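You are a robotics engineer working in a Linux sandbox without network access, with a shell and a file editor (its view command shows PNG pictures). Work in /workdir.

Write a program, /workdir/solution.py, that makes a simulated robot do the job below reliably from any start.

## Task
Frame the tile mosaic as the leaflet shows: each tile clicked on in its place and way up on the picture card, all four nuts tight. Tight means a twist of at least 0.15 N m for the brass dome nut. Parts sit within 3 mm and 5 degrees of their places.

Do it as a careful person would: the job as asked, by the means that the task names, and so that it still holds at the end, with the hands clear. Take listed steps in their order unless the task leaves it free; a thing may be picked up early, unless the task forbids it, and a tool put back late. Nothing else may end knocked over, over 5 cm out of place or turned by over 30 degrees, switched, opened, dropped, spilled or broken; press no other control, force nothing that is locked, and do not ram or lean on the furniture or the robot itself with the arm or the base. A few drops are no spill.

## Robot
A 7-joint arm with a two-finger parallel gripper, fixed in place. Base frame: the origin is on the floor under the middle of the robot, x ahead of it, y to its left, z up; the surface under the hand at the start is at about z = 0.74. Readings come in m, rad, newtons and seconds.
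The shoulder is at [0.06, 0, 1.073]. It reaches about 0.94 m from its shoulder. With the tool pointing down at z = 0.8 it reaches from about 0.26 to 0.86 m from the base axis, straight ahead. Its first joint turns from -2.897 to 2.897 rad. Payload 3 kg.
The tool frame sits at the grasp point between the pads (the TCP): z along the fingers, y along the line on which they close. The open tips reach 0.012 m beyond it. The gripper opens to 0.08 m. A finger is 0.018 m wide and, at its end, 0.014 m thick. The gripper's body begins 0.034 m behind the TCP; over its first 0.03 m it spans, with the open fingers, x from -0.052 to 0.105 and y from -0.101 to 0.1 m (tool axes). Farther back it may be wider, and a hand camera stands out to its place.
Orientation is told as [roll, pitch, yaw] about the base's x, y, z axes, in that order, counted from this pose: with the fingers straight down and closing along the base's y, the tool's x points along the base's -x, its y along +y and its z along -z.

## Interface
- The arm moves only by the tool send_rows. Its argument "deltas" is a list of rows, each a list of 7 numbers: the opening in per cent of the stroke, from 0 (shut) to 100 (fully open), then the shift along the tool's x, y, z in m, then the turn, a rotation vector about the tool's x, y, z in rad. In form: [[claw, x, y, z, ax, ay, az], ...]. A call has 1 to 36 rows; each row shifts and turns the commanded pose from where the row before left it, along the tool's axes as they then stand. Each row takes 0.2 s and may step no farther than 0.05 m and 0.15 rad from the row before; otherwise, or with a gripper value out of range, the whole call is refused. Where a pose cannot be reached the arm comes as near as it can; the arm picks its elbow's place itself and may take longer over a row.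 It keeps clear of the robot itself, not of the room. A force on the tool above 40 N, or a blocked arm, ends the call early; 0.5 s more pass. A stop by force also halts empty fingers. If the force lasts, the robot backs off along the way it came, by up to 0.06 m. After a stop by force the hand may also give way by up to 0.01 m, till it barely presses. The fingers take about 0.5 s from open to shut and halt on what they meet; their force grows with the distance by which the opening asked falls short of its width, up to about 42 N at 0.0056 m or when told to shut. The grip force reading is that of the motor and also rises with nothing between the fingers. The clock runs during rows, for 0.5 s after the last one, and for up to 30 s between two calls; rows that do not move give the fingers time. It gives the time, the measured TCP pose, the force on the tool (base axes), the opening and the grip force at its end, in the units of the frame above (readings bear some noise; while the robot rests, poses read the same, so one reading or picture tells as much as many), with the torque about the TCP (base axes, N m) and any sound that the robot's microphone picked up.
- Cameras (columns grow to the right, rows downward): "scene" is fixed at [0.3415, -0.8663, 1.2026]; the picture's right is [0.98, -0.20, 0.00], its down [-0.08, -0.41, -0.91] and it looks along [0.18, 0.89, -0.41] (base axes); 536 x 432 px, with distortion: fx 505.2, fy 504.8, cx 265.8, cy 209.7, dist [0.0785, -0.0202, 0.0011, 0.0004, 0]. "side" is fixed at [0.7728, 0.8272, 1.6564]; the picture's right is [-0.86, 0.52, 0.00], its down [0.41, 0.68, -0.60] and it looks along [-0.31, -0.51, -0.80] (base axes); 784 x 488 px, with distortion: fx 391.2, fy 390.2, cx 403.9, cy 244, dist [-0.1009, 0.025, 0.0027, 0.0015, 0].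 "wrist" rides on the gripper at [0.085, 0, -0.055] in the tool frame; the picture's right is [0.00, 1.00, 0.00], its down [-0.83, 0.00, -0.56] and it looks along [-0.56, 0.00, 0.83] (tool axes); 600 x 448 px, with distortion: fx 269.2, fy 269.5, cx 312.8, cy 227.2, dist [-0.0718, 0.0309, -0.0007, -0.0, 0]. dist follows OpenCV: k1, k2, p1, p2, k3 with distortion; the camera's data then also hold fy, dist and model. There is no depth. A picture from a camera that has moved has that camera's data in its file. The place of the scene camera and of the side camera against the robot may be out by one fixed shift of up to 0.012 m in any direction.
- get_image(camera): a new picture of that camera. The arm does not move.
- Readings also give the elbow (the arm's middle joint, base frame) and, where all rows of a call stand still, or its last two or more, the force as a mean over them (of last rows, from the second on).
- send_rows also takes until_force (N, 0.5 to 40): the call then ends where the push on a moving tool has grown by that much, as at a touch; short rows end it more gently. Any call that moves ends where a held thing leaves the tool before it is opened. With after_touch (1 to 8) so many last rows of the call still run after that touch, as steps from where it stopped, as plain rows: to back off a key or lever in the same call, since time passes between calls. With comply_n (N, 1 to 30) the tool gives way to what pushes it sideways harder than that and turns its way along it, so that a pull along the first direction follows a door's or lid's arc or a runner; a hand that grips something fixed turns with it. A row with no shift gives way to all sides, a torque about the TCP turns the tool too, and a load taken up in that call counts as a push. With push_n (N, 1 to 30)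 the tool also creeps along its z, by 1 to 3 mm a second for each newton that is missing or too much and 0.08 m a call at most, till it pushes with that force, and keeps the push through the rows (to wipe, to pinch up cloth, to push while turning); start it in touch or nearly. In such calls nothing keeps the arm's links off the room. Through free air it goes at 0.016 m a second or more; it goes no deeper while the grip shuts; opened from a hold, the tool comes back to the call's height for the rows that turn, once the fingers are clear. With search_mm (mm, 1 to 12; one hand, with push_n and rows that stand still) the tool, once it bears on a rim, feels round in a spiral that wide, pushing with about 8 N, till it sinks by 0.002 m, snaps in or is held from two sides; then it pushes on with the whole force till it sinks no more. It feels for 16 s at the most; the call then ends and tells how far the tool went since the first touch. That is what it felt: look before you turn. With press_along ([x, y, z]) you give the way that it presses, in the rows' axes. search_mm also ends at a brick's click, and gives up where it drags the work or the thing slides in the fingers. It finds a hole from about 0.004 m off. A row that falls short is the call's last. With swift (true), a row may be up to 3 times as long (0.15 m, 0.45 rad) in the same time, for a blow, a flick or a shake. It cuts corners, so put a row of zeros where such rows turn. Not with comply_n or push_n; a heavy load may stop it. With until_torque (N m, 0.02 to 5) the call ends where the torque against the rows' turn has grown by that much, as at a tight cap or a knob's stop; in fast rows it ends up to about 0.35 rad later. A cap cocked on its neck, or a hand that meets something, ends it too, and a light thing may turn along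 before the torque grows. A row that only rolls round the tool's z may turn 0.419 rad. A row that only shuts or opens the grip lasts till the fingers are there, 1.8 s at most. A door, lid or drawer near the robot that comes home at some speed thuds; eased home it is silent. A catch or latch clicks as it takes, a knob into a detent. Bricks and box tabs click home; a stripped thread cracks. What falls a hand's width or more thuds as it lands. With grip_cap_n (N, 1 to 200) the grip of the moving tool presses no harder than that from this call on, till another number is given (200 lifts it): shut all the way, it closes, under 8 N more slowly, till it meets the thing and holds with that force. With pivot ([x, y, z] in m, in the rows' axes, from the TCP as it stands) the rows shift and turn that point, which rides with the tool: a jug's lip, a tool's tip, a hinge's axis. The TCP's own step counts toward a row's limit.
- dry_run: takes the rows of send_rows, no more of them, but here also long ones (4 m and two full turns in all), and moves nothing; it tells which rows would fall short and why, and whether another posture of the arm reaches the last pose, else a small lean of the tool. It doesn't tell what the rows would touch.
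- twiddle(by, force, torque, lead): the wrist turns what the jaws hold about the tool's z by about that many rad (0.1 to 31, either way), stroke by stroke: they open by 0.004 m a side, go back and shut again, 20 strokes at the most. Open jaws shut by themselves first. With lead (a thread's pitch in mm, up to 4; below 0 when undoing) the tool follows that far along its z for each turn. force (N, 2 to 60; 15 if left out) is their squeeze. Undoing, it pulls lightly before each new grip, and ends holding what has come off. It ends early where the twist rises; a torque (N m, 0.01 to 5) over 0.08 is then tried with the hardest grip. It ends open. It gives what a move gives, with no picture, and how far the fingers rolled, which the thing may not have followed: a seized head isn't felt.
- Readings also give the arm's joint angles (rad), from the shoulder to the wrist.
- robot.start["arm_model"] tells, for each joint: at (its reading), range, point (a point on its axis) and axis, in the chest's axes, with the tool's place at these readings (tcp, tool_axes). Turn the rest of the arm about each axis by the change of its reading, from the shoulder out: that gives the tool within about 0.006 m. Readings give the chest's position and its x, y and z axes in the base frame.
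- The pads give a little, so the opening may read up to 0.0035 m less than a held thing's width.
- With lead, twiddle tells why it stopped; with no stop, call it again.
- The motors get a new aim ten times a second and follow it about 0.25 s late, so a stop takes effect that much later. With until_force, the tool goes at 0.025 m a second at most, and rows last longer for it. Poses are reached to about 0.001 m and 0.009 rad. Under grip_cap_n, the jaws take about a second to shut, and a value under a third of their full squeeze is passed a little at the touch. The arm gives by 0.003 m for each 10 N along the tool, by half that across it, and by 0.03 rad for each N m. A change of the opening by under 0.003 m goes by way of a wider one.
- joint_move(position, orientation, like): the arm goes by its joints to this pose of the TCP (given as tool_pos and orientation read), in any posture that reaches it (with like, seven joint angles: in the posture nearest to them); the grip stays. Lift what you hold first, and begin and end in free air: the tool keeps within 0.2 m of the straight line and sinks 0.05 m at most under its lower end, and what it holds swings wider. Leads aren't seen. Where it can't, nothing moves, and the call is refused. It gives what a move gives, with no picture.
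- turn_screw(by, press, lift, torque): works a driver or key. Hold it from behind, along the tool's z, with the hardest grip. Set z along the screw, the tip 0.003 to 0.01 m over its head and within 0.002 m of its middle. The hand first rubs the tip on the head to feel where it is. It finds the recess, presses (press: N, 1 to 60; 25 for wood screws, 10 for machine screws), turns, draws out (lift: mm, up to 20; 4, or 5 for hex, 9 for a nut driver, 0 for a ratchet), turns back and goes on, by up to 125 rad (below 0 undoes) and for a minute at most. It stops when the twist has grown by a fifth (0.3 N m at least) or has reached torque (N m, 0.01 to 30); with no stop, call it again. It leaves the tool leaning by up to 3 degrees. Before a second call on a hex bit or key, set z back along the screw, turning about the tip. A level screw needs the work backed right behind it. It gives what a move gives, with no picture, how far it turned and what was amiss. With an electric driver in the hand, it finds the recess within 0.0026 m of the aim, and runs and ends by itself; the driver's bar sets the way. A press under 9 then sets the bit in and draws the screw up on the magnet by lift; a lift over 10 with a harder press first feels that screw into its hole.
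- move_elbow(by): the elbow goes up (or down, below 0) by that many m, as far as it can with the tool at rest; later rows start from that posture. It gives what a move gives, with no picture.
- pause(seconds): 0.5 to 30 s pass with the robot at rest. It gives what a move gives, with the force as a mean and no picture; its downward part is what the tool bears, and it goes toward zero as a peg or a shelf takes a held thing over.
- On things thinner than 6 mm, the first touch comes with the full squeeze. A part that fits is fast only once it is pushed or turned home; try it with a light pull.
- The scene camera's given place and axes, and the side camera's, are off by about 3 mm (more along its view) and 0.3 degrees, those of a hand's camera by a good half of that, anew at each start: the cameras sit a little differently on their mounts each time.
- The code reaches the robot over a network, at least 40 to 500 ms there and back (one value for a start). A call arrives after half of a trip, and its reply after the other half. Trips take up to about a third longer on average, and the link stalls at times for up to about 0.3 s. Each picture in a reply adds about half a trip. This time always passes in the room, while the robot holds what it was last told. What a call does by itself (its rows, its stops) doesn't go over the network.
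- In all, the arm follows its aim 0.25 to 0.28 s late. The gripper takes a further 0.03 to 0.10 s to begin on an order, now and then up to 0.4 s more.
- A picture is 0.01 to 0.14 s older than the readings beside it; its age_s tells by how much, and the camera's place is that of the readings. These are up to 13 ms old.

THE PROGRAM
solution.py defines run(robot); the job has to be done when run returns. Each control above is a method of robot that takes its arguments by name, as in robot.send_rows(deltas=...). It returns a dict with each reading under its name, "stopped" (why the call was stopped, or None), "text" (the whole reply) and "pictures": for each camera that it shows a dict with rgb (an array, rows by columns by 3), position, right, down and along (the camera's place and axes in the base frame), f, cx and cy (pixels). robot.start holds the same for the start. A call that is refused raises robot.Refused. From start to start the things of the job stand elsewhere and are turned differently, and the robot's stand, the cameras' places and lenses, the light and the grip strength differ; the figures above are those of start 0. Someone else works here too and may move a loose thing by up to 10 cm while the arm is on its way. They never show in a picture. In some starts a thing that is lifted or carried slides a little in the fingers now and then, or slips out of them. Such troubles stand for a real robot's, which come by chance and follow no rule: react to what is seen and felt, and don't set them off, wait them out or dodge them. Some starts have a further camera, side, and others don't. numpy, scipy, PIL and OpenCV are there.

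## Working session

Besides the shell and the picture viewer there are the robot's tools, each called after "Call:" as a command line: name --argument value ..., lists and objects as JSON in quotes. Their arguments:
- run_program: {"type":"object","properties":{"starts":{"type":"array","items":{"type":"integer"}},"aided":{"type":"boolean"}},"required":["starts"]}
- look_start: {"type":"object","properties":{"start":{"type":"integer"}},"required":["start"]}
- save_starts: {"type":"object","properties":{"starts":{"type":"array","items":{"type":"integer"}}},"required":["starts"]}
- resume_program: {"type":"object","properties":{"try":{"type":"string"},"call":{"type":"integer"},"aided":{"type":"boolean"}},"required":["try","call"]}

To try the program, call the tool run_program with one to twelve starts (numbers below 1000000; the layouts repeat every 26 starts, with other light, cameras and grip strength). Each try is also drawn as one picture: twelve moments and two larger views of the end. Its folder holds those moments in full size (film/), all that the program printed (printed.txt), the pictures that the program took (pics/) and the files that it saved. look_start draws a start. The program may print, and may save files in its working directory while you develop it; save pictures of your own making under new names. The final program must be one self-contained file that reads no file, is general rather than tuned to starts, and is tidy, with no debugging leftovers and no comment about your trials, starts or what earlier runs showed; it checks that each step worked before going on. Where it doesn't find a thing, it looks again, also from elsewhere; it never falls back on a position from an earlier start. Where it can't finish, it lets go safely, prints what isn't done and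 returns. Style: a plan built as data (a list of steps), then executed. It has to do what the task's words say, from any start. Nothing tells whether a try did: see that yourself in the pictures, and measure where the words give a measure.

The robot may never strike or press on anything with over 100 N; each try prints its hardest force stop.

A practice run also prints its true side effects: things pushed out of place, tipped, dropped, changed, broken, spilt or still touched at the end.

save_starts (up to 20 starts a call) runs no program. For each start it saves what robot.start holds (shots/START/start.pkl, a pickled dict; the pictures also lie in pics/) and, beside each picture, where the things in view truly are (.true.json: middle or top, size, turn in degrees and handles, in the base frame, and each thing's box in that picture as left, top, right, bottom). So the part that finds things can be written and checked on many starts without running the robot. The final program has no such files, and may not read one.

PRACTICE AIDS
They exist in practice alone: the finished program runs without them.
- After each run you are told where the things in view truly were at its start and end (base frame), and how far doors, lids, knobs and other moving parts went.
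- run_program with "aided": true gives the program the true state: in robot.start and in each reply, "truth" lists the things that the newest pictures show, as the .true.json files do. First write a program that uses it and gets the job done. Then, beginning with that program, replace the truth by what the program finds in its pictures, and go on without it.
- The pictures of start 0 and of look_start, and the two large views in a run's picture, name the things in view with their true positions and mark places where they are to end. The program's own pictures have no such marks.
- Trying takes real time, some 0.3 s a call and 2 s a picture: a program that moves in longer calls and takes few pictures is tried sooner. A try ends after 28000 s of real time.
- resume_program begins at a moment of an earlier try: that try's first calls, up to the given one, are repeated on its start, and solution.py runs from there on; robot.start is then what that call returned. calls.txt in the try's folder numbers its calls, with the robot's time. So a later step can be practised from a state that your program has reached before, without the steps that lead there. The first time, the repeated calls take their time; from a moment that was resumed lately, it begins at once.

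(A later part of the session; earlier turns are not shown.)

View /workdir/v/a.png

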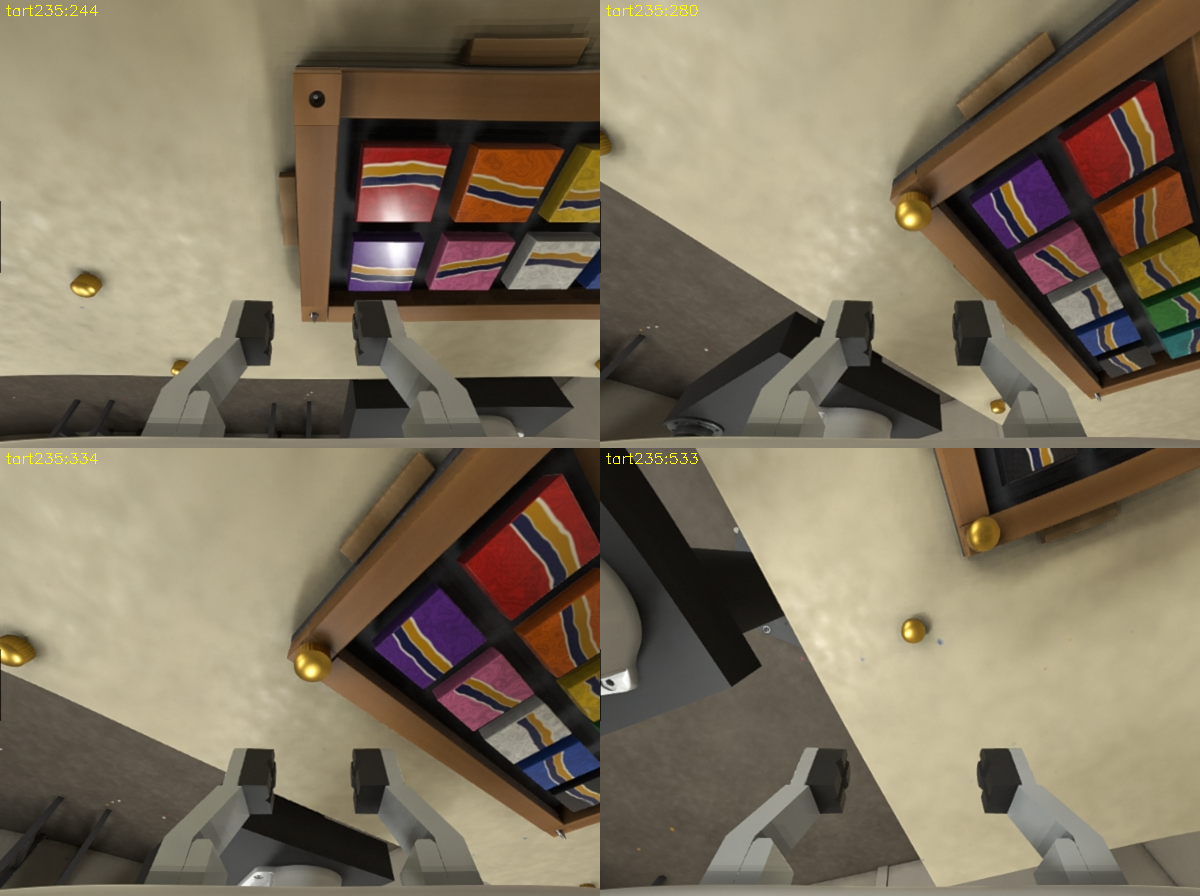

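```bash
cd /workdir; wc -l src/*
```

```text
   281 src/a_base.py
   214 src/b_view.py
   238 src/c_spot.py
   166 src/d_arm.py
   166 src/e_bench.py
   123 src/e_stray.py
   302 src/f_grasp.py
   497 src/g_job.py
    65 src/h_plan.py
    62 src/z_dev.py
  2114 total
```

```bash
cd /workdir; cat src/g_job.py
```

```text
# ---------------------------------------------------------------- the job

SIGHT = unit(np.array([0, -0.15, 1]))       # the camera's ray midway between the picture's top and the fingers
IN_HAND = {TILE: (0.001, 0.0005, 0.001, 0.002, 0.02, 0.003), NUT: (0.001, 0.0005, 0.001, 0, 0, 0),
           SHORT_RAIL: (0.001, 0.0005, 0.001, 0.002, 0.02, 0.01), LONG_RAIL: (0.001, 0.0005, 0.001, 0.002, 0.02, 0.01)}


class Job:
    """The steps of the plan. Each checks its own result and raises Trouble where that is not as it should be."""

    def __init__(self, robot):
        self.arm, self.eye = Arm(robot), Eye()
        self.bench = None
        self.held = None        # the part in the hand, with its pose in the tool's frame
        self.stray = None       # a part that got away or may lie badly, with the pose at which it was last known
        self.done = set()       # the steps whose result holds

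    # ------------------------------------------------------------ getting about and looking

    def travel(self, goal):
        """Go to a pose above the parts."""
        self.arm.unwind()
        self.arm.move(*(best_way(self.bench, self.arm.tool, goal, self.held) if self.bench else [goal]), rest=3)

    def look(self, tool=None):
        if tool is not None:
            self.travel(tool)
        return self.eye.view(self.arm.picture(), self.arm.reading)

    def viewpoint(self, target, distance, yaw, steepest=0.5):
        """The pose from which the camera looks at the target as steeply as reach and room allow, or None."""
        for lean in np.arange(steepest, -0.7, -0.1):
            turned = hand_pose((0, 0, 0), yaw, lean)
            tool = pose(target - apply(turned @ CAMERA, distance * SIGHT)) @ turned
            if (in_reach(tool, 0.02) and apply(tool, HAND)[:, 2].min() > TABLE_GUESS + 0.12
                    and (not self.bench or self.bench.stand_clearance(apply(tool, HAND)) > 0.03)):
                return tool
        return None

    def looks(self, *aims):
        """A view from each of the viewpoints that can be had, taken only as it is asked for."""
        for aim in aims:
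            tool = self.viewpoint(*aim)
            if tool is not None:
                yield self.look(tool)

    def spot_aim(self, x, y, distance, roll=0.0, steepest=0.5, z=0.0):
        """What viewpoint takes, for a point given in the bench's frame."""
        target = apply(self.bench.frame, (x, y, z))
        return target, distance, bearing(target) + roll, steepest

    # ------------------------------------------------------------ getting to know the table

    def find_board(self):
        first = 0.7 * bearing(self.arm.tool[:3, 3])
        aims = [((SHOULDER[0] + r * np.cos(angle), r * np.sin(angle), TABLE_GUESS), 0.49, angle, 0.35)
                for r in (0.53, 0.68) for angle in (first, 0.7, 0.0, -0.7, -1.4, 1.4)]
        for view in self.looks(*aims):
            board = spot_board(view)
            if board is not None:
                bench = Bench(board)
                if bench.measure_board([view], (0.006, 0.006, 0.006, 0, 0, 0.03), (0.006, 0.004, 0.003, 0.0015, 0.001)) > 0.55:
                    self.bench = Bench(bench.board)
                    return
        raise Trouble("the board is nowhere to be seen")

    def calibrate(self):
        """Find the camera's true mount and the board's pose together, from views all round the board."""
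        bench = self.bench
        views = list(self.looks(self.spot_aim(0, -0.02, 0.24, np.pi, 0.35), self.spot_aim(0, -0.02, 0.26, np.pi / 2, 0.1),
                                self.spot_aim(0, -0.02, 0.24, 0, 0.1), self.spot_aim(0, 0, 0.3, 0, -0.4),
                                self.spot_aim(0, -0.02, 0.28, -1.3, -0.3)))

        def fit(board):
            change, support = fit_edges(views, bench.board_edges(),
                                        lambda x, view: inverse(view.tool @ CAMERA @ nudge(x[6:])) @ board @ nudge(x),
                                        [0.004] * 3 + [0.0003, 0.0003, 0.01] + [0.002] * 3 + [0.004] * 3,
                                        (0.005, 0.003, 0.002, 0.0015, 0.001, 0.001))
            return support, board @ nudge(change), CAMERA @ nudge(change[6:])

        support, board, mount = max((fit(guess) for guess in [bench.board, *map(spot_board, views)] if guess is not None),
                                    key=lambda result: result[0])
        print("calib", len(views), support)  #DEV
        if len(views) < 4 or support < 0.6:
            raise Trouble("the views of the board do not agree")
        self.eye.mount = mount
        self.bench = Bench(board)
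        self.bench.map_table(views)

    def read_picture_card(self):
        ahead = yaw_of(self.bench.frame) + np.pi / 2
        aims = [(apply(self.bench.frame, (x, 0.2, 0.09)), distance, ahead, lean)
                for distance, lean in ((0.3, -0.45), (0.36, -0.25)) for x in (0.19, 0.3, 0.05, -0.2)]
        for view in self.looks(*aims):
            cells = read_card(view)
            if cells:
                self.bench.matcher = TileMatcher(cells)
                return
        raise Trouble("the picture card cannot be read")

    def survey(self):
        """Find all loose parts anew; while some are lacking, look from further places."""
        bench = self.bench
        side = 1 if apply(inverse(bench.frame), self.arm.tool[:3, 3])[0] > 0 else -1
        views = list(self.looks(*(self.spot_aim(side * x, y, 0.45) for x, y in ((0.44, 0), (0, -0.12), (-0.44, 0)))))
        bench.loose = []
        bench.map_table(views)
        bench.take_stock(views)
        further = self.looks(*(self.spot_aim(side * x, y, 0.36, roll, 0.3) for roll in (1.3, -1.3)
                               for x, y in ((-0.42, -0.08), (0, -0.1), (0.42, -0.08))))
        while any(bench.lacking(kind) for kind in KINDS) and (view := next(further, None)):
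            bench.take_stock([view])

    def search(self, part, spot, distance):
        """The part as it shows from all round a spot in the bench's frame, or None."""
        bench = self.bench
        aims = [self.spot_aim(*spot, distance, roll, 0.2, 0.02) for roll in (-1.5, 0, 1.5, 3, 0.7, -0.7)]
        views = list(itertools.islice(self.looks(*aims), 4))
        if len(views) < 2:
            return None
        bench.measure_board(views)
        return locate_stray(bench, views, part.moved(pose(apply(bench.frame, (*spot, 0)) - part.middle())))

    def find_again(self, part):
        """Strike a part off the loose ones and look for it, where it was last known and further afield, till it shows plainly."""
        bench = self.bench
        bench.loose = [other for other in bench.loose if other is not part]
        here, close = bench.spot_of(part), 0.32 if part.kind is LONG_RAIL else 0.24
        afield = sorted(lattice(np.linspace(-0.53, 0.53, 6), [-0.15, 0.05]), key=lambda spot: np.linalg.norm(spot - here))
        sightings = []
        for spot, distance in [(here, close), (here, close + 0.07), *((spot, 0.32) for spot in afield)]:
            found = self.search(part, spot, distance)
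            if found and (distance > close or np.linalg.norm(bench.spot_of(found) - spot) > 0.06):
                found = self.search(part, bench.spot_of(found), close) or found
            if found:
                sightings.append(found)
                if found.quality > 0.73:
                    break
        if not sightings:
            bench.doubted.clear()
            raise Trouble(f"the {part.kind.name} is lost")
        return max(sightings, key=lambda found: found.quality)

    def seek_stray(self, place):
        """Look for the stray. It is astray no more if it is in the place or lies flat on the table."""
        bench = self.bench
        found = self.find_again(self.stray)
        seat, flat = bench.seat_under(found, place), bench.lying_flat(found)
        print("stray", round(found.quality, 2), apply(inverse(bench.frame), found.middle()) * 1e3, round(tilt_of(found.pose), 2), seat is not None, bool(flat))  #DEV
        if seat is not None:
            bench.fitted[place] = Part(found.kind, seat, cell=found.cell)
        else:
            bench.loose.append(flat or found)
        self.stray = None if flat or seat is not None else found

    def doubt(self, part, reason):
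        """The part is not as was thought, so all loose parts will be sought anew.

        A stray, a nut, which may lie any way up, and a part that was doubted there before are sought alone, with more care.
        """
        bench = self.bench
        if self.stray or part.kind is NUT or bench.doubts(part):
            self.stray = self.stray or part
        bench.doubted.append(part.middle())
        bench.loose = [other for other in bench.loose if self.stray and other is not part]
        return Trouble(reason)

    def lose(self, place, reason):
        """The part in the place is not as it should be: it is a stray, and the steps for the place are to be done again."""
        self.stray = self.bench.fitted.pop(place).moved(self.bench.board)
        self.done = {step for step in self.done if step.place is not place}
        self.arm.clicks = min(self.arm.clicks, sum(other.kind is TILE for other in self.bench.fitted))
        return Trouble(reason)

    # ------------------------------------------------------------ taking and laying down

    def hover(self, grasp):
        """Look closely at the part, for it may have been moved, and open the jaws just above it. Returns the tool's goal."""
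        arm, bench, part = self.arm, self.bench, grasp.part
        others = [other for other in bench.parts() if other is not part and apart(other.pose, part.pose) < 0.3]
        views = []
        arm.claw = 100.0
        if part.kind in RAILS:
            across = min((yaw_of(part.pose) + side * np.pi / 2 for side in (1, -1)),
                         key=lambda yaw: abs(wrap(yaw - bearing(part.middle()))))
            views += self.looks((part.middle(), 0.07 + part.kind.size[0] / 2, across, 0.4))
        views.append(self.look(raised(grasp.tool, HOVER)))
        found = measure_with_care(views, part, others)
        quality = measure(views[-1:], found, LOOSE if self.stray else LYING, others, (0.002, 0.001)).quality
        print("close", round(quality, 2), (found.middle() - part.middle()) * 1e3)  #DEV
        if quality < (0.72 if part.kind is NUT else 0.5) or (part.kind is TILE and tilt_of(part.pose) < 0.5
                                                             and bench.matcher.contradicts(views[-1], found)):
            raise self.doubt(part, f"the {part.kind.name} does not lie as it did")
        tool = found.pose @ inverse(part.pose) @ grasp.tool
        part.pose = found.pose
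        arm.claw = 100 * grasp.opening / STROKE
        arm.settle(raised(tool, 0.024), within=0.001)
        return tool

    def drag(self, grasp):
        """Press the finger tips on the part and draw it along."""
        arm, part = self.arm, grasp.part
        self.hover(grasp)
        if not arm.sink(0.032, 0.002, 3):
            raise self.doubt(part, f"the fingers do not meet the {part.kind.name}")
        start = arm.tool
        arm.follow([pose(share * grasp.stroke) @ start for share in np.linspace(0, 1, 23)[1:]], push_n=6)
        part.pose = pose((*(arm.tool - start)[:2, 3], 0)) @ part.pose
        arm.follow([raised(arm.tool, 0.02)])    # after a push the first rise falls short
        arm.rise(HOVER - 0.02, 0.02)
        if part is not self.stray:
            found = self.find_again(part)
            self.bench.loose.append(self.bench.lying_flat(found) or found)

    def take(self, grasp):
        """Grip the part and lift it."""
        arm, bench, part = self.arm, self.bench, grasp.part
        tool = self.hover(grasp)
        bench.misses.append(tool)
        if arm.sink(arm.tool[2, 3] - tool[2, 3], 0.003, 6) and arm.tool[2, 3] > tool[2, 3] + 0.002:
            raise self.doubt(part, f"a finger met something beside the {part.kind.name}")
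        arm.grip(GENTLE_GRIP)
        if abs(arm.width - part.kind.size[1] + 0.001) > 0.0035:
            raise self.doubt(part, f"the jaws shut to {arm.width:.3f} m, not on the {part.kind.name}")
        if part.kind in RAILS:
            arm.grip(FULL_GRIP)
        bench.loose.remove(part)
        bench.misses.clear()
        bench.doubted.clear()
        self.held, self.stray, arm.load = gripped(part, arm.tool), None, arm.width
        arm.move(raised(arm.tool, 0.01), raised(arm.tool, CARRY), rest=0, step=0.015)

    def measure_held(self, view):
        """Measure how the part sits in the jaws, for it may have slid; tells whether the view bears that out."""
        kind = self.held.kind
        jaws = pose(self.held.pose[:3, 3])
        solid = Part(kind, np.eye(4)).solid() if kind in RAILS else ()

        def fit(start, reaches):
            def placed(change):
                return jaws @ start @ nudge(change) @ inverse(jaws) @ self.held.pose
            change, support = fit_edges([view], kind.edges, lambda x, view: inverse(self.eye.mount) @ placed(x),
                                        IN_HAND[kind], reaches, solid)
            return Part(kind, placed(change), support, self.held.cell)

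        best = fit(np.eye(4), (0.001, 0.0007, 0.0005))
        first = best.quality  #DEV
        if best.quality < 0.8:
            slid = max((fit(pose((x, 0, z), (0, tip, 0)), (0.003, 0.002, 0.001, 0.0005))
                        for x, z, tip in lattice([0, -0.004, 0.004], [0, 0.004], [0] if kind is NUT else [0, -0.12, 0.12])),
                       key=lambda part: part.quality)
            best = slid if slid.quality > best.quality + 0.25 else best
        change = inverse(jaws) @ best.pose @ inverse(self.held.pose) @ jaws  #DEV
        print("held", kind.name, change[:3, 3] * 1e3, turn_of(change) * 1e3, round(first, 2), round(best.quality, 2))  #DEV
        if best.quality > 0.45:
            self.held = best
        return best.quality > 0.45

    def let_go(self, wider=RELEASE, play=0.0):
        """Open the jaws and draw them up.

        Beside a tile a finger has no room to open. The part is then raised, by no more than the play that it has on its
        stud or bolts, and let slide down.
        """
        arm = self.arm
        lift = release_height(self.bench.solid(), arm.tool, arm.width + wider, play)
        print("release", lift, round(play, 4))  #DEV
        if lift:
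            arm.rise(min(lift + 0.003, play), 0.004)
        self.held = arm.load = None
        arm.set_jaws(arm.width + (LEAST_OPENING if lift is None else wider))
        arm.move(raised(arm.tool, 0.016), raised(arm.tool, HOVER), rest=3, step=0.01)

    def set_down(self, depth=0.15):
        """Lower what is held until it touches, by the depth at most, and let go of it."""
        if self.held:
            self.arm.sink(depth, 0.0012, 3)
            self.stray = self.held.moved(self.arm.tool)
            self.let_go(0.03)

    def lay_aside(self):
        """Set the held part down on a free place, turned as far toward the right way up as the hand can."""
        arm, bench = self.arm, self.bench
        table = bench.frame[2, 3]
        tool = spot_to_lay(bench, self.held, arm.tool)
        if tool is None:
            raise Trouble(f"there is no room to lay the {self.held.kind.name} down")
        known = self.measure_held(self.look(raised(tool, CARRY)))
        laid = self.held.moved(tool)
        gap = 0.006 + max(0, table - laid.corners()[:, 2].min())
        if arm.sink(CARRY - gap, 0.004, 3) and known and arm.tool[2, 3] > tool[2, 3] + gap + 0.002:
            bench.table[bench.cells(laid.footprint(0.01))] = False
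            raise Trouble(f"something lies where the {laid.kind.name} was to be laid")
        self.set_down(arm.tool[2, 3] - tool[2, 3] + (0.008 if laid.corners()[:, 2].min() < table + 0.004 else 0))

    # ------------------------------------------------------------ fitting

    def choose_grasp(self, place):
        """The next move toward filling the place: to fit a part if that can be done, else to roll, fetch or drag one."""
        bench = self.bench
        if not self.stray and not any(place.takes(part) for part in bench.loose):
            self.survey()
        parts = [self.stray] if self.stray else [part for part in bench.loose if place.takes(part)]
        if not parts:
            self.stray = Part(place.kind, bench.board @ place.seat, cell=place.cell)
            raise Trouble(f"no {place.kind.name} for it lies on the table")
        options = ([grasp for part in parts if not self.stray and (grasp := grasp_to_fit(bench, part, place, self.arm.tool))]
                   or [grasp for part in parts if part.kind in RAILS and (grasp := way_to_roll(bench, part))]
                   or [grasp for part in parts if (grasp := grasp_to_fetch(bench, part))]
                   or [grasp for part in parts if (grasp := way_to_drag(bench, part) or way_to_draw_near(bench, part))])
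        if not options:
            bench.misses.clear()
            raise self.doubt(parts[0], f"the {place.kind.name} cannot be gripped where it lies")
        grasp = min(options, key=lambda grasp: grasp.cost + apart(grasp.part.pose, bench.board @ place.seat))
        print("grasp", place.name, grasp.seat is not None, grasp.stroke, round(grasp.cost, 2), grasp.tool[:3, 3], hand_angles(grasp.tool), grasp.opening)  #DEV
        return grasp

    def line_up(self, seat):
        """Look at the held part and the board; returns the pose of the tool that puts the part in its seat."""
        bench, name = self.bench, self.held.kind.name
        view = self.look()
        if not self.measure_held(view):
            raise Trouble(f"the {name} does not show in the jaws as it should")
        bench.measure_board([view], held=self.held.moved(view.tool))
        print("board", (inverse(bench.frame) @ bench.board)[:3, 3] * 1e3, yaw_of(inverse(bench.frame) @ bench.board) * 1e3)  #DEV
        goal = bench.board @ seat @ inverse(self.held.pose)
        if np.abs(hand_angles(goal)[1:]).max() > 0.12:
            raise Trouble(f"the {name} has turned in the jaws")
        return goal

    def set_on(self, seat, lead):
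        """Carry the held part over the seat and lower it; where it sticks, look and feel. Returns its play for let_go.

        A tile beside which the fingers have no room to open is not yet pushed home.
        """
        arm, kind = self.arm, self.held.kind
        self.travel(raised(self.bench.board @ seat @ inverse(self.held.pose), CARRY - seat[2, 3]))
        goal, clicks = self.line_up(seat), arm.clicks
        short = lead / 2 if kind is TILE and release_height(self.bench.solid(), goal, arm.width + RELEASE, lead) else 0
        for count, action in enumerate(("align", "lower", "look", "feel", "feel", "look", "align", "feel", "feel")):
            if action == "look":
                if arm.tool[2, 3] < goal[2, 3] + lead - 0.004:
                    continue    # it is on its bolts already
                goal = self.line_up(seat)
            if action == "align" or (action == "look" and apart(arm.tool, goal) > 0.0025):
                if arm.tool[2, 3] < goal[2, 3] + lead + 0.002:
                    arm.rise(goal[2, 3] + lead + 0.003 - arm.tool[2, 3])
                arm.settle(raised(goal, lead + 0.003))
            if action == "feel" and arm.tool[2, 3] < goal[2, 3] + lead + 0.001:
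                arm.follow([], rest=3, push_n=6, search_mm=4)
            elif action != "look":
                arm.sink(arm.tool[2, 3] - goal[2, 3] + (-short or 0.003), 0.0012, 6)
            left = arm.tool[2, 3] - goal[2, 3]
            print("left", action, (arm.tool[:3, 3] - goal[:3, 3]) * 1e3)  #DEV
            if kind is TILE and arm.clicks > clicks:
                return 0.0
            if kind is NUT:
                down = left < (0.0008 if count < 3 else 0.0018) and apart(arm.tool, goal) < 0.004
            else:
                down = left < (short + 0.001 if short else 0.0018)
            if down:
                return lead - left - 0.0004
        raise Trouble(f"the {kind.name} does not go down into its place")

    def sits_right(self, place, views):
        """Whether one of the views shows the part that is noted for the place, sitting there the right way up."""
        bench = self.bench
        others = [part.moved(bench.board) for other, part in bench.fitted.items() if other is not place]
        part = bench.fitted[place].moved(bench.board)
        for view in views:
            found = measure([view], part, (0.001, 0.001, 0.001, 0.01, 0.01, 0.01), others, (0.002, 0.0015, 0.001))
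            miss = inverse(part.pose) @ found.pose
            print("confirm", place.name, round(found.quality, 2), miss[:3, 3] * 1e3, turn_of(miss) * 1e3)  #DEV
            if (found.quality > (0.6 if part.kind is NUT else 0.5)
                    and np.linalg.norm(miss[:3, 3]) < 0.003 and np.linalg.norm(turn_of(miss)) < 0.06
                    and not (part.kind is TILE and bench.matcher.contradicts(view, found))):
                return True
        return False

    def views_of(self, point):
        """Views of a point on the board, the first from where the hand is; each measures the board anew."""
        x, y, z = point
        for view in itertools.chain([self.look()], self.looks(*(self.spot_aim(x, y, 0.2, roll, 0.2, z) for roll in (0, 1.5, 3)))):
            self.bench.measure_board([view])
            yield view

    def confirm(self, place):
        """Make sure that the part which is noted for the place shows in its seat."""
        if not self.sits_right(place, self.views_of(self.bench.fitted[place].pose[:3, 3])):
            raise self.lose(place, f"the {place.kind.name} does not sit right")

    def put_on(self, place):
        """Bring a part, by way of other spots if need be, and leave it in its place."""
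        for _ in range(8):
            if self.stray:
                self.seek_stray(place)
            if place in self.bench.fitted:
                self.press_tiles()
                self.confirm(place)
                return
            grasp = self.choose_grasp(place)
            if grasp.stroke is not None:
                self.drag(grasp)
                continue
            self.take(grasp)
            if grasp.seat is None:
                self.lay_aside()
            else:
                self.let_go(play=self.set_on(grasp.seat, place.lead))
                self.bench.fitted[place] = Part(place.kind, grasp.seat, cell=place.cell)
        raise Trouble(f"the {place.kind.name} does not come to lie so that it can be fitted")

    def press_tiles(self):
        """While a tile has not clicked or has sprung off, press on the tiles with the finger tips, the nearest first."""
        arm, bench = self.arm, self.bench
        tiles = sorted((bench.board @ place.seat for place in bench.fitted if place.kind is TILE),
                       key=lambda seat: apart(seat, arm.tool))
        for seat in tiles:
            if arm.clicks >= len(tiles):
                break
            print("press", arm.clicks, len(tiles))  #DEV
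            touch = easiest_press(bench, apply(seat, (0, 0, TILE_HEIGHT + TIP)), arm.tool)
            arm.claw = 0.0
            self.travel(raised(touch, 0.035))
            arm.move(raised(touch, 0.005), step=0.015)
            arm.sink(0.012, 0.001, 9)
            arm.rise(0.035, 0.02)
        arm.clicks = len(tiles)

    def turn_nut(self, place, axis, grip, torque, most, pace):
        """Screw the nut on stroke by stroke, by so many radians at most; tells whether the twist rose to the torque."""
        arm = self.arm
        low, high = widest_stroke(self.bench, axis)
        while most > 0:
            arm.roll(roll_of(arm.tool) - high, 0.4)
            arm.settle(hand_pose(axis, bearing(axis) + high), within=0.001)
            arm.grip(GENTLE_GRIP)
            if abs(arm.width - NUT.size[1]) > 0.003:
                raise self.lose(place, "the jaws do not find the nut on its bolt")
            if grip != GENTLE_GRIP:
                arm.grip(grip)
            stroke = min(high - low, most)
            stopped = arm.roll(stroke, pace, until_torque=torque)
            arm.set_jaws(NUT.size[1] + 0.008)
            most -= stroke
            if stopped and "torque" in stopped:
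                return True
        return False

    def tighten(self, place):
        """Run the nut down with a gentle grip till it withstands two slow pulls with the hardest, then draw it tighter still."""
        arm, bench = self.arm, self.bench
        axis = apply(bench.board @ place.seat, (0, 0, TIP + 0.003))
        over = hand_pose(axis, bearing(axis) + np.clip(roll_of(arm.tool), *widest_stroke(bench, axis)))
        arm.claw = 100 * (NUT.size[1] + 0.008) / STROKE
        self.travel(raised(over, 0.045))
        arm.settle(raised(over, 0.024), within=0.001)
        if arm.sink(arm.tool[2, 3] - axis[2], 0.003, 6) and arm.tool[2, 3] > axis[2] + 0.003:
            raise self.lose(place, "a finger met the nut")
        for _ in range(3):
            self.turn_nut(place, axis, GENTLE_GRIP, 0.1, 48, pace=0.3)
            tight = all(self.turn_nut(place, axis, FULL_GRIP, 0.2, 3, pace=0.15) for _ in range(2))
            if tight:
                # Jaws that slide round the nut in a slow pull take it further in a brisk one.
                if not self.turn_nut(place, axis, FULL_GRIP, 0.3, 1.5, pace=0.15):
                    self.turn_nut(place, axis, FULL_GRIP, 0.3, 6, pace=0.41)
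                break
        arm.move(raised(arm.tool, HOVER), rest=3, step=0.02)
        bench.fitted[place].pose = place.seat
        self.confirm(place)
        if not tight:
            raise Trouble("the nut does not come tight")

    def inspect(self):
        """Draw the hand back and look over all that is on the board."""
        bench = self.bench
        self.press_tiles()
        views = list(self.looks(*(self.spot_aim(x, -0.02, 0.28, 0, 0.2) for x in (-0.1, 0.1))))
        bench.measure_board(views)
        for place in list(bench.fitted):
            if not self.sits_right(place, views):
                self.confirm(place)

    def recover(self):
        """Come back to a state from which any step can begin: the hand empty and above the parts."""
        arm = self.arm
        if self.held and not arm.load:
            self.stray, self.held = self.held.moved(arm.tool), None
        if not self.held and arm.claw == 0:
            arm.set_jaws(arm.width + 0.006)
        if self.bench and arm.tool[2, 3] < self.bench.frame[2, 3] + HOVER:
            arm.rise(self.bench.frame[2, 3] + HOVER + 0.012 - arm.tool[2, 3])
        if self.held:
            self.lay_aside()
        arm.claw = 100.0
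```

```bash
cd /workdir; cat src/h_plan.py; cat src/a_base.py
```

```text
# ---------------------------------------------------------------- the plan

ATTEMPTS = 9


@dataclass(eq=False)
class Step:
    """One step of the plan: what it does, the method of Job that does it, and the place that it is about, if any."""
    what: str
    action: callable
    place: Place = None


def build_plan():
    """The steps in the leaflet's order."""
    rail_z, nut_z = BOARD_SIZE[2], BOARD_SIZE[2] + RAIL_HEIGHT
    # Every other tile of the bottom row goes first, so that the fingers have room beside as many as may be.
    tiles = [Place(f"tile {cell % 5 + 1} of the {'bottom' if cell > 4 else 'top'} row", TILE,
                   flat_pose(*STUDS[cell], SEAT_HEIGHT), STUD_TOP - SEAT_HEIGHT, cell)
             for cell in (0, 1, 2, 3, 4, 5, 7, 9, 6, 8)]
    # The rails go toward the outer side of their play on the bolts, so that their laps clear each other's shoulders.
    rail_x, rail_y = BOLT_X + 0.0005, BOLT_Y + 0.0005
    rails = [Place(f"the {name} rail", LONG_RAIL, flat_pose(0, y, rail_z), BOLT_TOP - rail_z)
             for name, y in (("top", rail_y), ("bottom", -rail_y))]
    rails += [Place(f"the {name} rail", SHORT_RAIL, flat_pose(x, 0, rail_z, np.pi / 2), BOLT_TOP - rail_z - RAIL_HEIGHT / 2)
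              for name, x in (("left", -rail_x), ("right", rail_x))]
    nuts = [Place(f"the {'top' if y > 0 else 'bottom'} {'right' if x > 0 else 'left'} nut", NUT,
                  flat_pose(x, y, nut_z), BOLT_TOP - nut_z - THREAD_LENGTH) for x, y in BOLTS]
    return [Step("find the board", Job.find_board),
            Step("calibrate the camera", Job.calibrate),
            Step("read the picture card", Job.read_picture_card),
            Step("find the parts", Job.survey),
            *[Step(f"click on {place.name}", Job.put_on, place) for place in tiles],
            Step("look the tiles over", Job.inspect),
            *[Step(f"lay {place.name}", Job.put_on, place) for place in rails],
            *[Step(f"{verb} {place.name}", action, place) for place in nuts
              for verb, action in (("put on", Job.put_on), ("tighten", Job.tighten))],
            Step("look the mosaic over", Job.inspect)]


def attempt(job, step):
    """Try one step from a clean state; tells whether it got done."""
    try:
        job.recover()
        step.action(job, *([step.place] if step.place else []))
    except Trouble as trouble:
        print(f"Trouble with \"{step.what}\": {trouble}.")
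        return False
    job.done.add(step)
    return True


def execute(job, plan):
    """Always take the first step whose result does not hold, until none is left or one has failed too often."""
    failures = dict.fromkeys(plan, 0)
    while (left := [step for step in plan if step not in job.done]) and failures[left[0]] < ATTEMPTS:
        failures[left[0]] += not attempt(job, left[0])
    for clear_up in (job.recover, job.recover, job.set_down):
        with contextlib.suppress(Trouble):
            clear_up()
    print("Not done: " + "; ".join(step.what for step in left) if left else "The mosaic is framed.")


def run(robot):
    execute(Job(robot), build_plan())
"""Frame the tile mosaic: click the tiles on as the picture card shows, lay the rails, tighten the nuts.

All seeing is done with the wrist camera. Things are spotted in top-down resamplings of its pictures and then
measured by fitting their edges. Poses are 4 x 4 matrices; a part's origin is the middle of its underside.
"""
import contextlib
import itertools
from dataclasses import dataclass

import cv2
import numpy as np
from scipy.optimize import linear_sum_assignment
from scipy.spatial.transform import Rotation


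# ---------------------------------------------------------------- geometry

def pose(position=(0, 0, 0), turn=(0, 0, 0)):
    """Pose from a position and a rotation vector or matrix."""
    result = np.eye(4)
    result[:3, :3] = turn if np.ndim(turn) == 2 else Rotation.from_rotvec(turn).as_matrix()
    result[:3, 3] = position
    return result


def flat_pose(x, y, z, yaw=0.0):
    return pose((x, y, z), (0, 0, yaw))


def nudge(change):
    return pose(change[:3], change[3:6])


def raised(frame, height):
    return pose((0, 0, height)) @ frame


def inverse(frame):
    return pose(-frame[:3, :3].T @ frame[:3, 3], frame[:3, :3].T)


def apply(frame, points):
    return np.asarray(points) @ frame[:3, :3].T + frame[:3, 3]


def turn_of(frame):
    return Rotation.from_matrix(frame[:3, :3]).as_rotvec()


def yaw_of(frame):
    return np.arctan2(frame[1, 0], frame[0, 0])


def tilt_of(frame):
    return np.arccos(np.clip(frame[2, 2], -1, 1))


def wrap(angle, period=2 * np.pi):
    return (angle + period / 2) % period - period / 2


def apart(a, b):
    """Horizontal distance between two poses."""
    return np.hypot(*(a[:2, 3] - b[:2, 3]))


def unit(vectors):
    return vectors / (np.linalg.norm(vectors, axis=-1, keepdims=True) + 1e-12)


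def lattice(*axes):
    """All combinations of the values given for each coordinate, one to a row."""
    return np.stack(np.meshgrid(*axes, indexing="ij"), -1).reshape(-1, len(axes))


def span(half, step):
    """Values a step apart from -half to half, with zero among them."""
    count = int(round(half / step))
    return np.arange(-count, count + 1) * step


# ---------------------------------------------------------------- the robot

SHOULDER = np.array([0.06, 0.0, 1.073])
ARM_FOLDED, ARM_LENGTH = 0.213, 0.7194      # shoulder to wrist
WRIST_BACK, WRIST_ASIDE = 0.207, 0.088
ROLL_RANGE = (-2.07, 3.64)          # of the hand about its axis, from where the camera faces the arm
TOOL_DOWN = np.diag([-1.0, 1.0, -1.0])
STROKE = 0.08
TIP, FINGER_WIDTH, FINGER_THICKNESS = 0.012, 0.018, 0.0145
GENTLE_GRIP, FULL_GRIP = 24, 200            # N
LEAST_OPENING = 0.0033                      # the jaws make a smaller change by way of a much wider one
CAMERA_TILT = 0.597
CAMERA = pose((0.085, 0, -0.055), (0, -CAMERA_TILT, 0)) @ pose(turn=(0, 0, np.pi / 2))
HAND = np.vstack([lattice([-0.035, 0.035], [-0.102, -0.05, 0, 0.05, 0.102], [-0.034, -0.11]),
                  lattice([-0.052, 0.07, 0.105], [-0.03, 0, 0.03], [-0.034, -0.08]),
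                  lattice([-0.06, 0.06], [-0.06, 0.06], [-0.19, -0.27])])


# ---------------------------------------------------------------- the kit

TABLE_GUESS = 0.74
BOARD_SIZE = (0.39, 0.192, 0.012)
BOARD_BLOCK = ((0, 0, BOARD_SIZE[2] / 2), BOARD_SIZE)
CLEATS = ([((x, y, 0.005), (length, 0.012, 0.01)) for x, length in ((-0.069, 0.06), (0, 0.024), (0.069, 0.06))
           for y in (-0.102, 0.102)] + [((x, 0, 0.005), (0.012, 0.06, 0.01)) for x in (-0.201, 0.201)])
PITCH, PLINTH_SIDE, STUD_SIDE, SEAT_HEIGHT, STUD_TOP = 0.066, 0.034, 0.024, 0.018, 0.024
STUDS = [(PITCH * (column - 2), PITCH * (0.5 - row)) for row in range(2) for column in range(5)]
BOLT_X, BOLT_Y, BOLT_TOP = 0.184, 0.085, 0.041
BOLTS = [(-BOLT_X, -BOLT_Y), (BOLT_X, BOLT_Y), (BOLT_X, -BOLT_Y), (-BOLT_X, BOLT_Y)]
TILE_SIDE, TILE_HEIGHT = 0.05, 0.012
RAIL_WIDTH, RAIL_HEIGHT, HOLE_RADIUS = 0.022, 0.02, 0.004
NUT_PROFILE = [(0.0105, 0), (0.0109, 0.0004)] + [(0.0109 * np.cos(a), 0.01 + 0.005 * np.sin(a))
                                                 for a in np.linspace(0, np.pi / 2, 7)]
THREAD_PITCH, THREAD_LENGTH = 0.001, 0.006


def prism_edges(profile, width, step, bevel):
    """Samples on the bevelled edges of an anticlockwise (x, z) profile drawn out along y.

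    Each holds a point, its tangent and the normals of the two faces that meet there.
    """
    corners = [np.array([x, 0, z]) for x, z in profile]
    across = np.array([0, 1.0, 0])
    samples = []

    def add(start, end, normal, other):
        length = np.linalg.norm(end - start)
        for share in np.linspace(0.002 / length, 1 - 0.002 / length, max(2, int(length / step))):
            samples.append([start + share * (end - start) - bevel * (normal + other), unit(end - start), normal, other])

    for before, here, after in zip(np.roll(corners, 1, 0), corners, np.roll(corners, -1, 0)):
        normal, previous = np.cross(across, unit(after - here)), np.cross(across, unit(here - before))
        for side in (-across, across):
            add(here + side * width / 2, after + side * width / 2, normal, side)
        if previous @ (after - here) < 0:
            add(here - across * width / 2, here + across * width / 2, normal, previous)
    return np.array(samples)


def block_edges(size, step):
    x, z = size[0] / 2, size[2]
    return prism_edges([(-x, 0), (x, 0), (x, z), (-x, z)], size[1], step, 0.0003)


def hole_edges(x, z, up):
    angles = np.linspace(0, 2 * np.pi, 16, endpoint=False)
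    return np.array([[(x + HOLE_RADIUS * np.cos(a), HOLE_RADIUS * np.sin(a), z), (-np.sin(a), np.cos(a), 0),
                      (0, 0, up), (0, 0, -up)] for a in angles])


def moved_edges(frame, edges):
    moved = edges @ frame[:3, :3].T
    moved[:, 0] += frame[:3, 3]
    return moved


@dataclass(eq=False)
class Kind:
    """A kind of part: its outer size, its solid as (centre, size) blocks, and its edges (None if it is round)."""
    name: str
    size: tuple
    blocks: list
    edges: np.ndarray
    grip_depths: tuple      # how far below its top the finger tips may take it, the best first
    count: int


def rail_kind(name, length, laps_low):
    end, step, half = length / 2, length / 2 - RAIL_WIDTH, RAIL_HEIGHT / 2
    profile = [(-end, 0), (end, 0), (end, half), (step, half), (step, RAIL_HEIGHT), (-step, RAIL_HEIGHT),
               (-step, half), (-end, half)]
    holes = [hole_edges(x, z, up) for x in (RAIL_WIDTH / 2 - end, end - RAIL_WIDTH / 2)
             for z, up in ((half, 1), (0, -1))]
    edges = np.vstack([prism_edges(profile, RAIL_WIDTH, 0.005, 0.0001)] + holes)
    if not laps_low:
        edges = moved_edges(pose((0, 0, RAIL_HEIGHT), (np.pi, 0, 0)), edges)
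    blocks = [((0, 0, half), (2 * step, RAIL_WIDTH, RAIL_HEIGHT)),
              ((0, 0, half / 2 if laps_low else 1.5 * half), (length, RAIL_WIDTH, half))]
    return Kind(name, (length, RAIL_WIDTH, RAIL_HEIGHT), blocks, edges, (0.011, 0.007), 2)


TILE_SIZE = (TILE_SIDE, TILE_SIDE, TILE_HEIGHT)
TILE = Kind("tile", TILE_SIZE, [((0, 0, TILE_HEIGHT / 2), TILE_SIZE)], block_edges(TILE_SIZE, 0.003), (0.008, 0.0045), 10)
LONG_RAIL = rail_kind("long rail", BOARD_SIZE[0], laps_low=True)
SHORT_RAIL = rail_kind("short rail", BOARD_SIZE[1], laps_low=False)
RAILS = (LONG_RAIL, SHORT_RAIL)
NUT = Kind("nut", (0.022, 0.022, 0.015), [((0, 0, 0.007), (0.02, 0.02, 0.014))], None, (0.012, 0.009), 4)
NUT_SKIN = np.array([(r * np.cos(a), r * np.sin(a), z) for r, z in NUT_PROFILE
                     for a in np.linspace(0, 2 * np.pi, 72, endpoint=False)])
KINDS = (LONG_RAIL, SHORT_RAIL, TILE, NUT)
BOARD_EDGES = block_edges(BOARD_SIZE, 0.008)
STUD_EDGES = block_edges((STUD_SIDE, STUD_SIDE, STUD_TOP - SEAT_HEIGHT), 0.004)


@dataclass(eq=False)
class Part:
    """A part, its pose, how well a picture bore that out and, for a tile, its cell on the card."""
    kind: Kind
    pose: np.ndarray
    quality: float = 1.0
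    cell: int = None

    def moved(self, frame):
        return Part(self.kind, frame @ self.pose, self.quality, self.cell)

    def footprint(self, margin=0.0):
        """Points spread over its underside, made wider by the margin."""
        halves = np.array(self.kind.size[:2]) / 2 + margin
        return apply(self.pose, lattice(*(np.linspace(-half, half, int(half / 0.005) + 2) for half in halves), [0]))

    def core(self):
        """Points that lie deeper inside it than it is ever measured amiss."""
        centre, size = self.kind.blocks[0]
        halves = np.array(size) / 2 - 0.005
        return apply(self.pose, centre + lattice(*(np.linspace(-half, half, int(half / 0.003) + 2) for half in halves)))

    def solid(self):
        return [(self.pose @ pose(centre), np.array(size) / 2) for centre, size in self.kind.blocks]

    def corners(self):
        if self.kind is NUT:
            return apply(self.pose, NUT_SKIN[::6])
        x, y, z = self.kind.size
        return apply(self.pose, lattice([-x / 2, x / 2], [-y / 2, y / 2], [0, z]))

    def turned(self, turn):
        """The part turned about its middle by a rotation vector in its own axes."""
        middle = pose((0, 0, self.kind.size[2] / 2))
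        return Part(self.kind, self.pose @ middle @ pose(turn=turn) @ inverse(middle), self.quality, self.cell)

    def middle(self):
        return apply(self.pose, (0, 0, self.kind.size[2] / 2))


@dataclass(eq=False)
class Place:
    """Where a part belongs, in the board's frame, and how far above that it first meets its stud or bolts."""
    name: str
    kind: Kind
    seat: np.ndarray
    lead: float
    cell: int = None

    def takes(self, part):
        return part.kind is self.kind and part.cell == self.cell

    def seats(self):
        """The poses in which a part may be put there; a nut is put on the end of its thread."""
        return [self.seat @ flat_pose(0, 0, THREAD_LENGTH if self.kind is NUT else 0, turn)
                for turn in ([0] if self.kind is TILE else sides(self.kind))]


def sides(kind):
    """The turns, from a part's own axes, at which it shows the jaws the same width."""
    count = {TILE: 4, NUT: 18}.get(kind, 2)
    return np.arange(count) * 2 * np.pi / count


def distance_to(solid, points):
    """Distance of each point from the nearest of the (pose, half size) blocks."""
    nearest = np.full(np.shape(points)[:-1], 1.0)
    for frame, half in solid:
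        outside = np.maximum(np.abs(apply(inverse(frame), points)) - half, 0)
        nearest = np.minimum(nearest, np.linalg.norm(outside, axis=-1))
    return nearest


def hidden_by(solid, eye, points):
    """Which of the points lie behind one of the blocks, as seen from the eye."""
    hidden = np.zeros(len(points), bool)
    for frame, half in solid:
        local = inverse(frame)
        start = apply(local, eye)
        way = apply(local, points) - start + 1e-12
        low, high = (0.0004 - half - start) / way, (half - 0.0004 - start) / way
        enter, leave = np.minimum(low, high).max(1), np.maximum(low, high).min(1)
        hidden |= (enter < leave) & (enter < 1) & (leave > 0)
    return hidden
```

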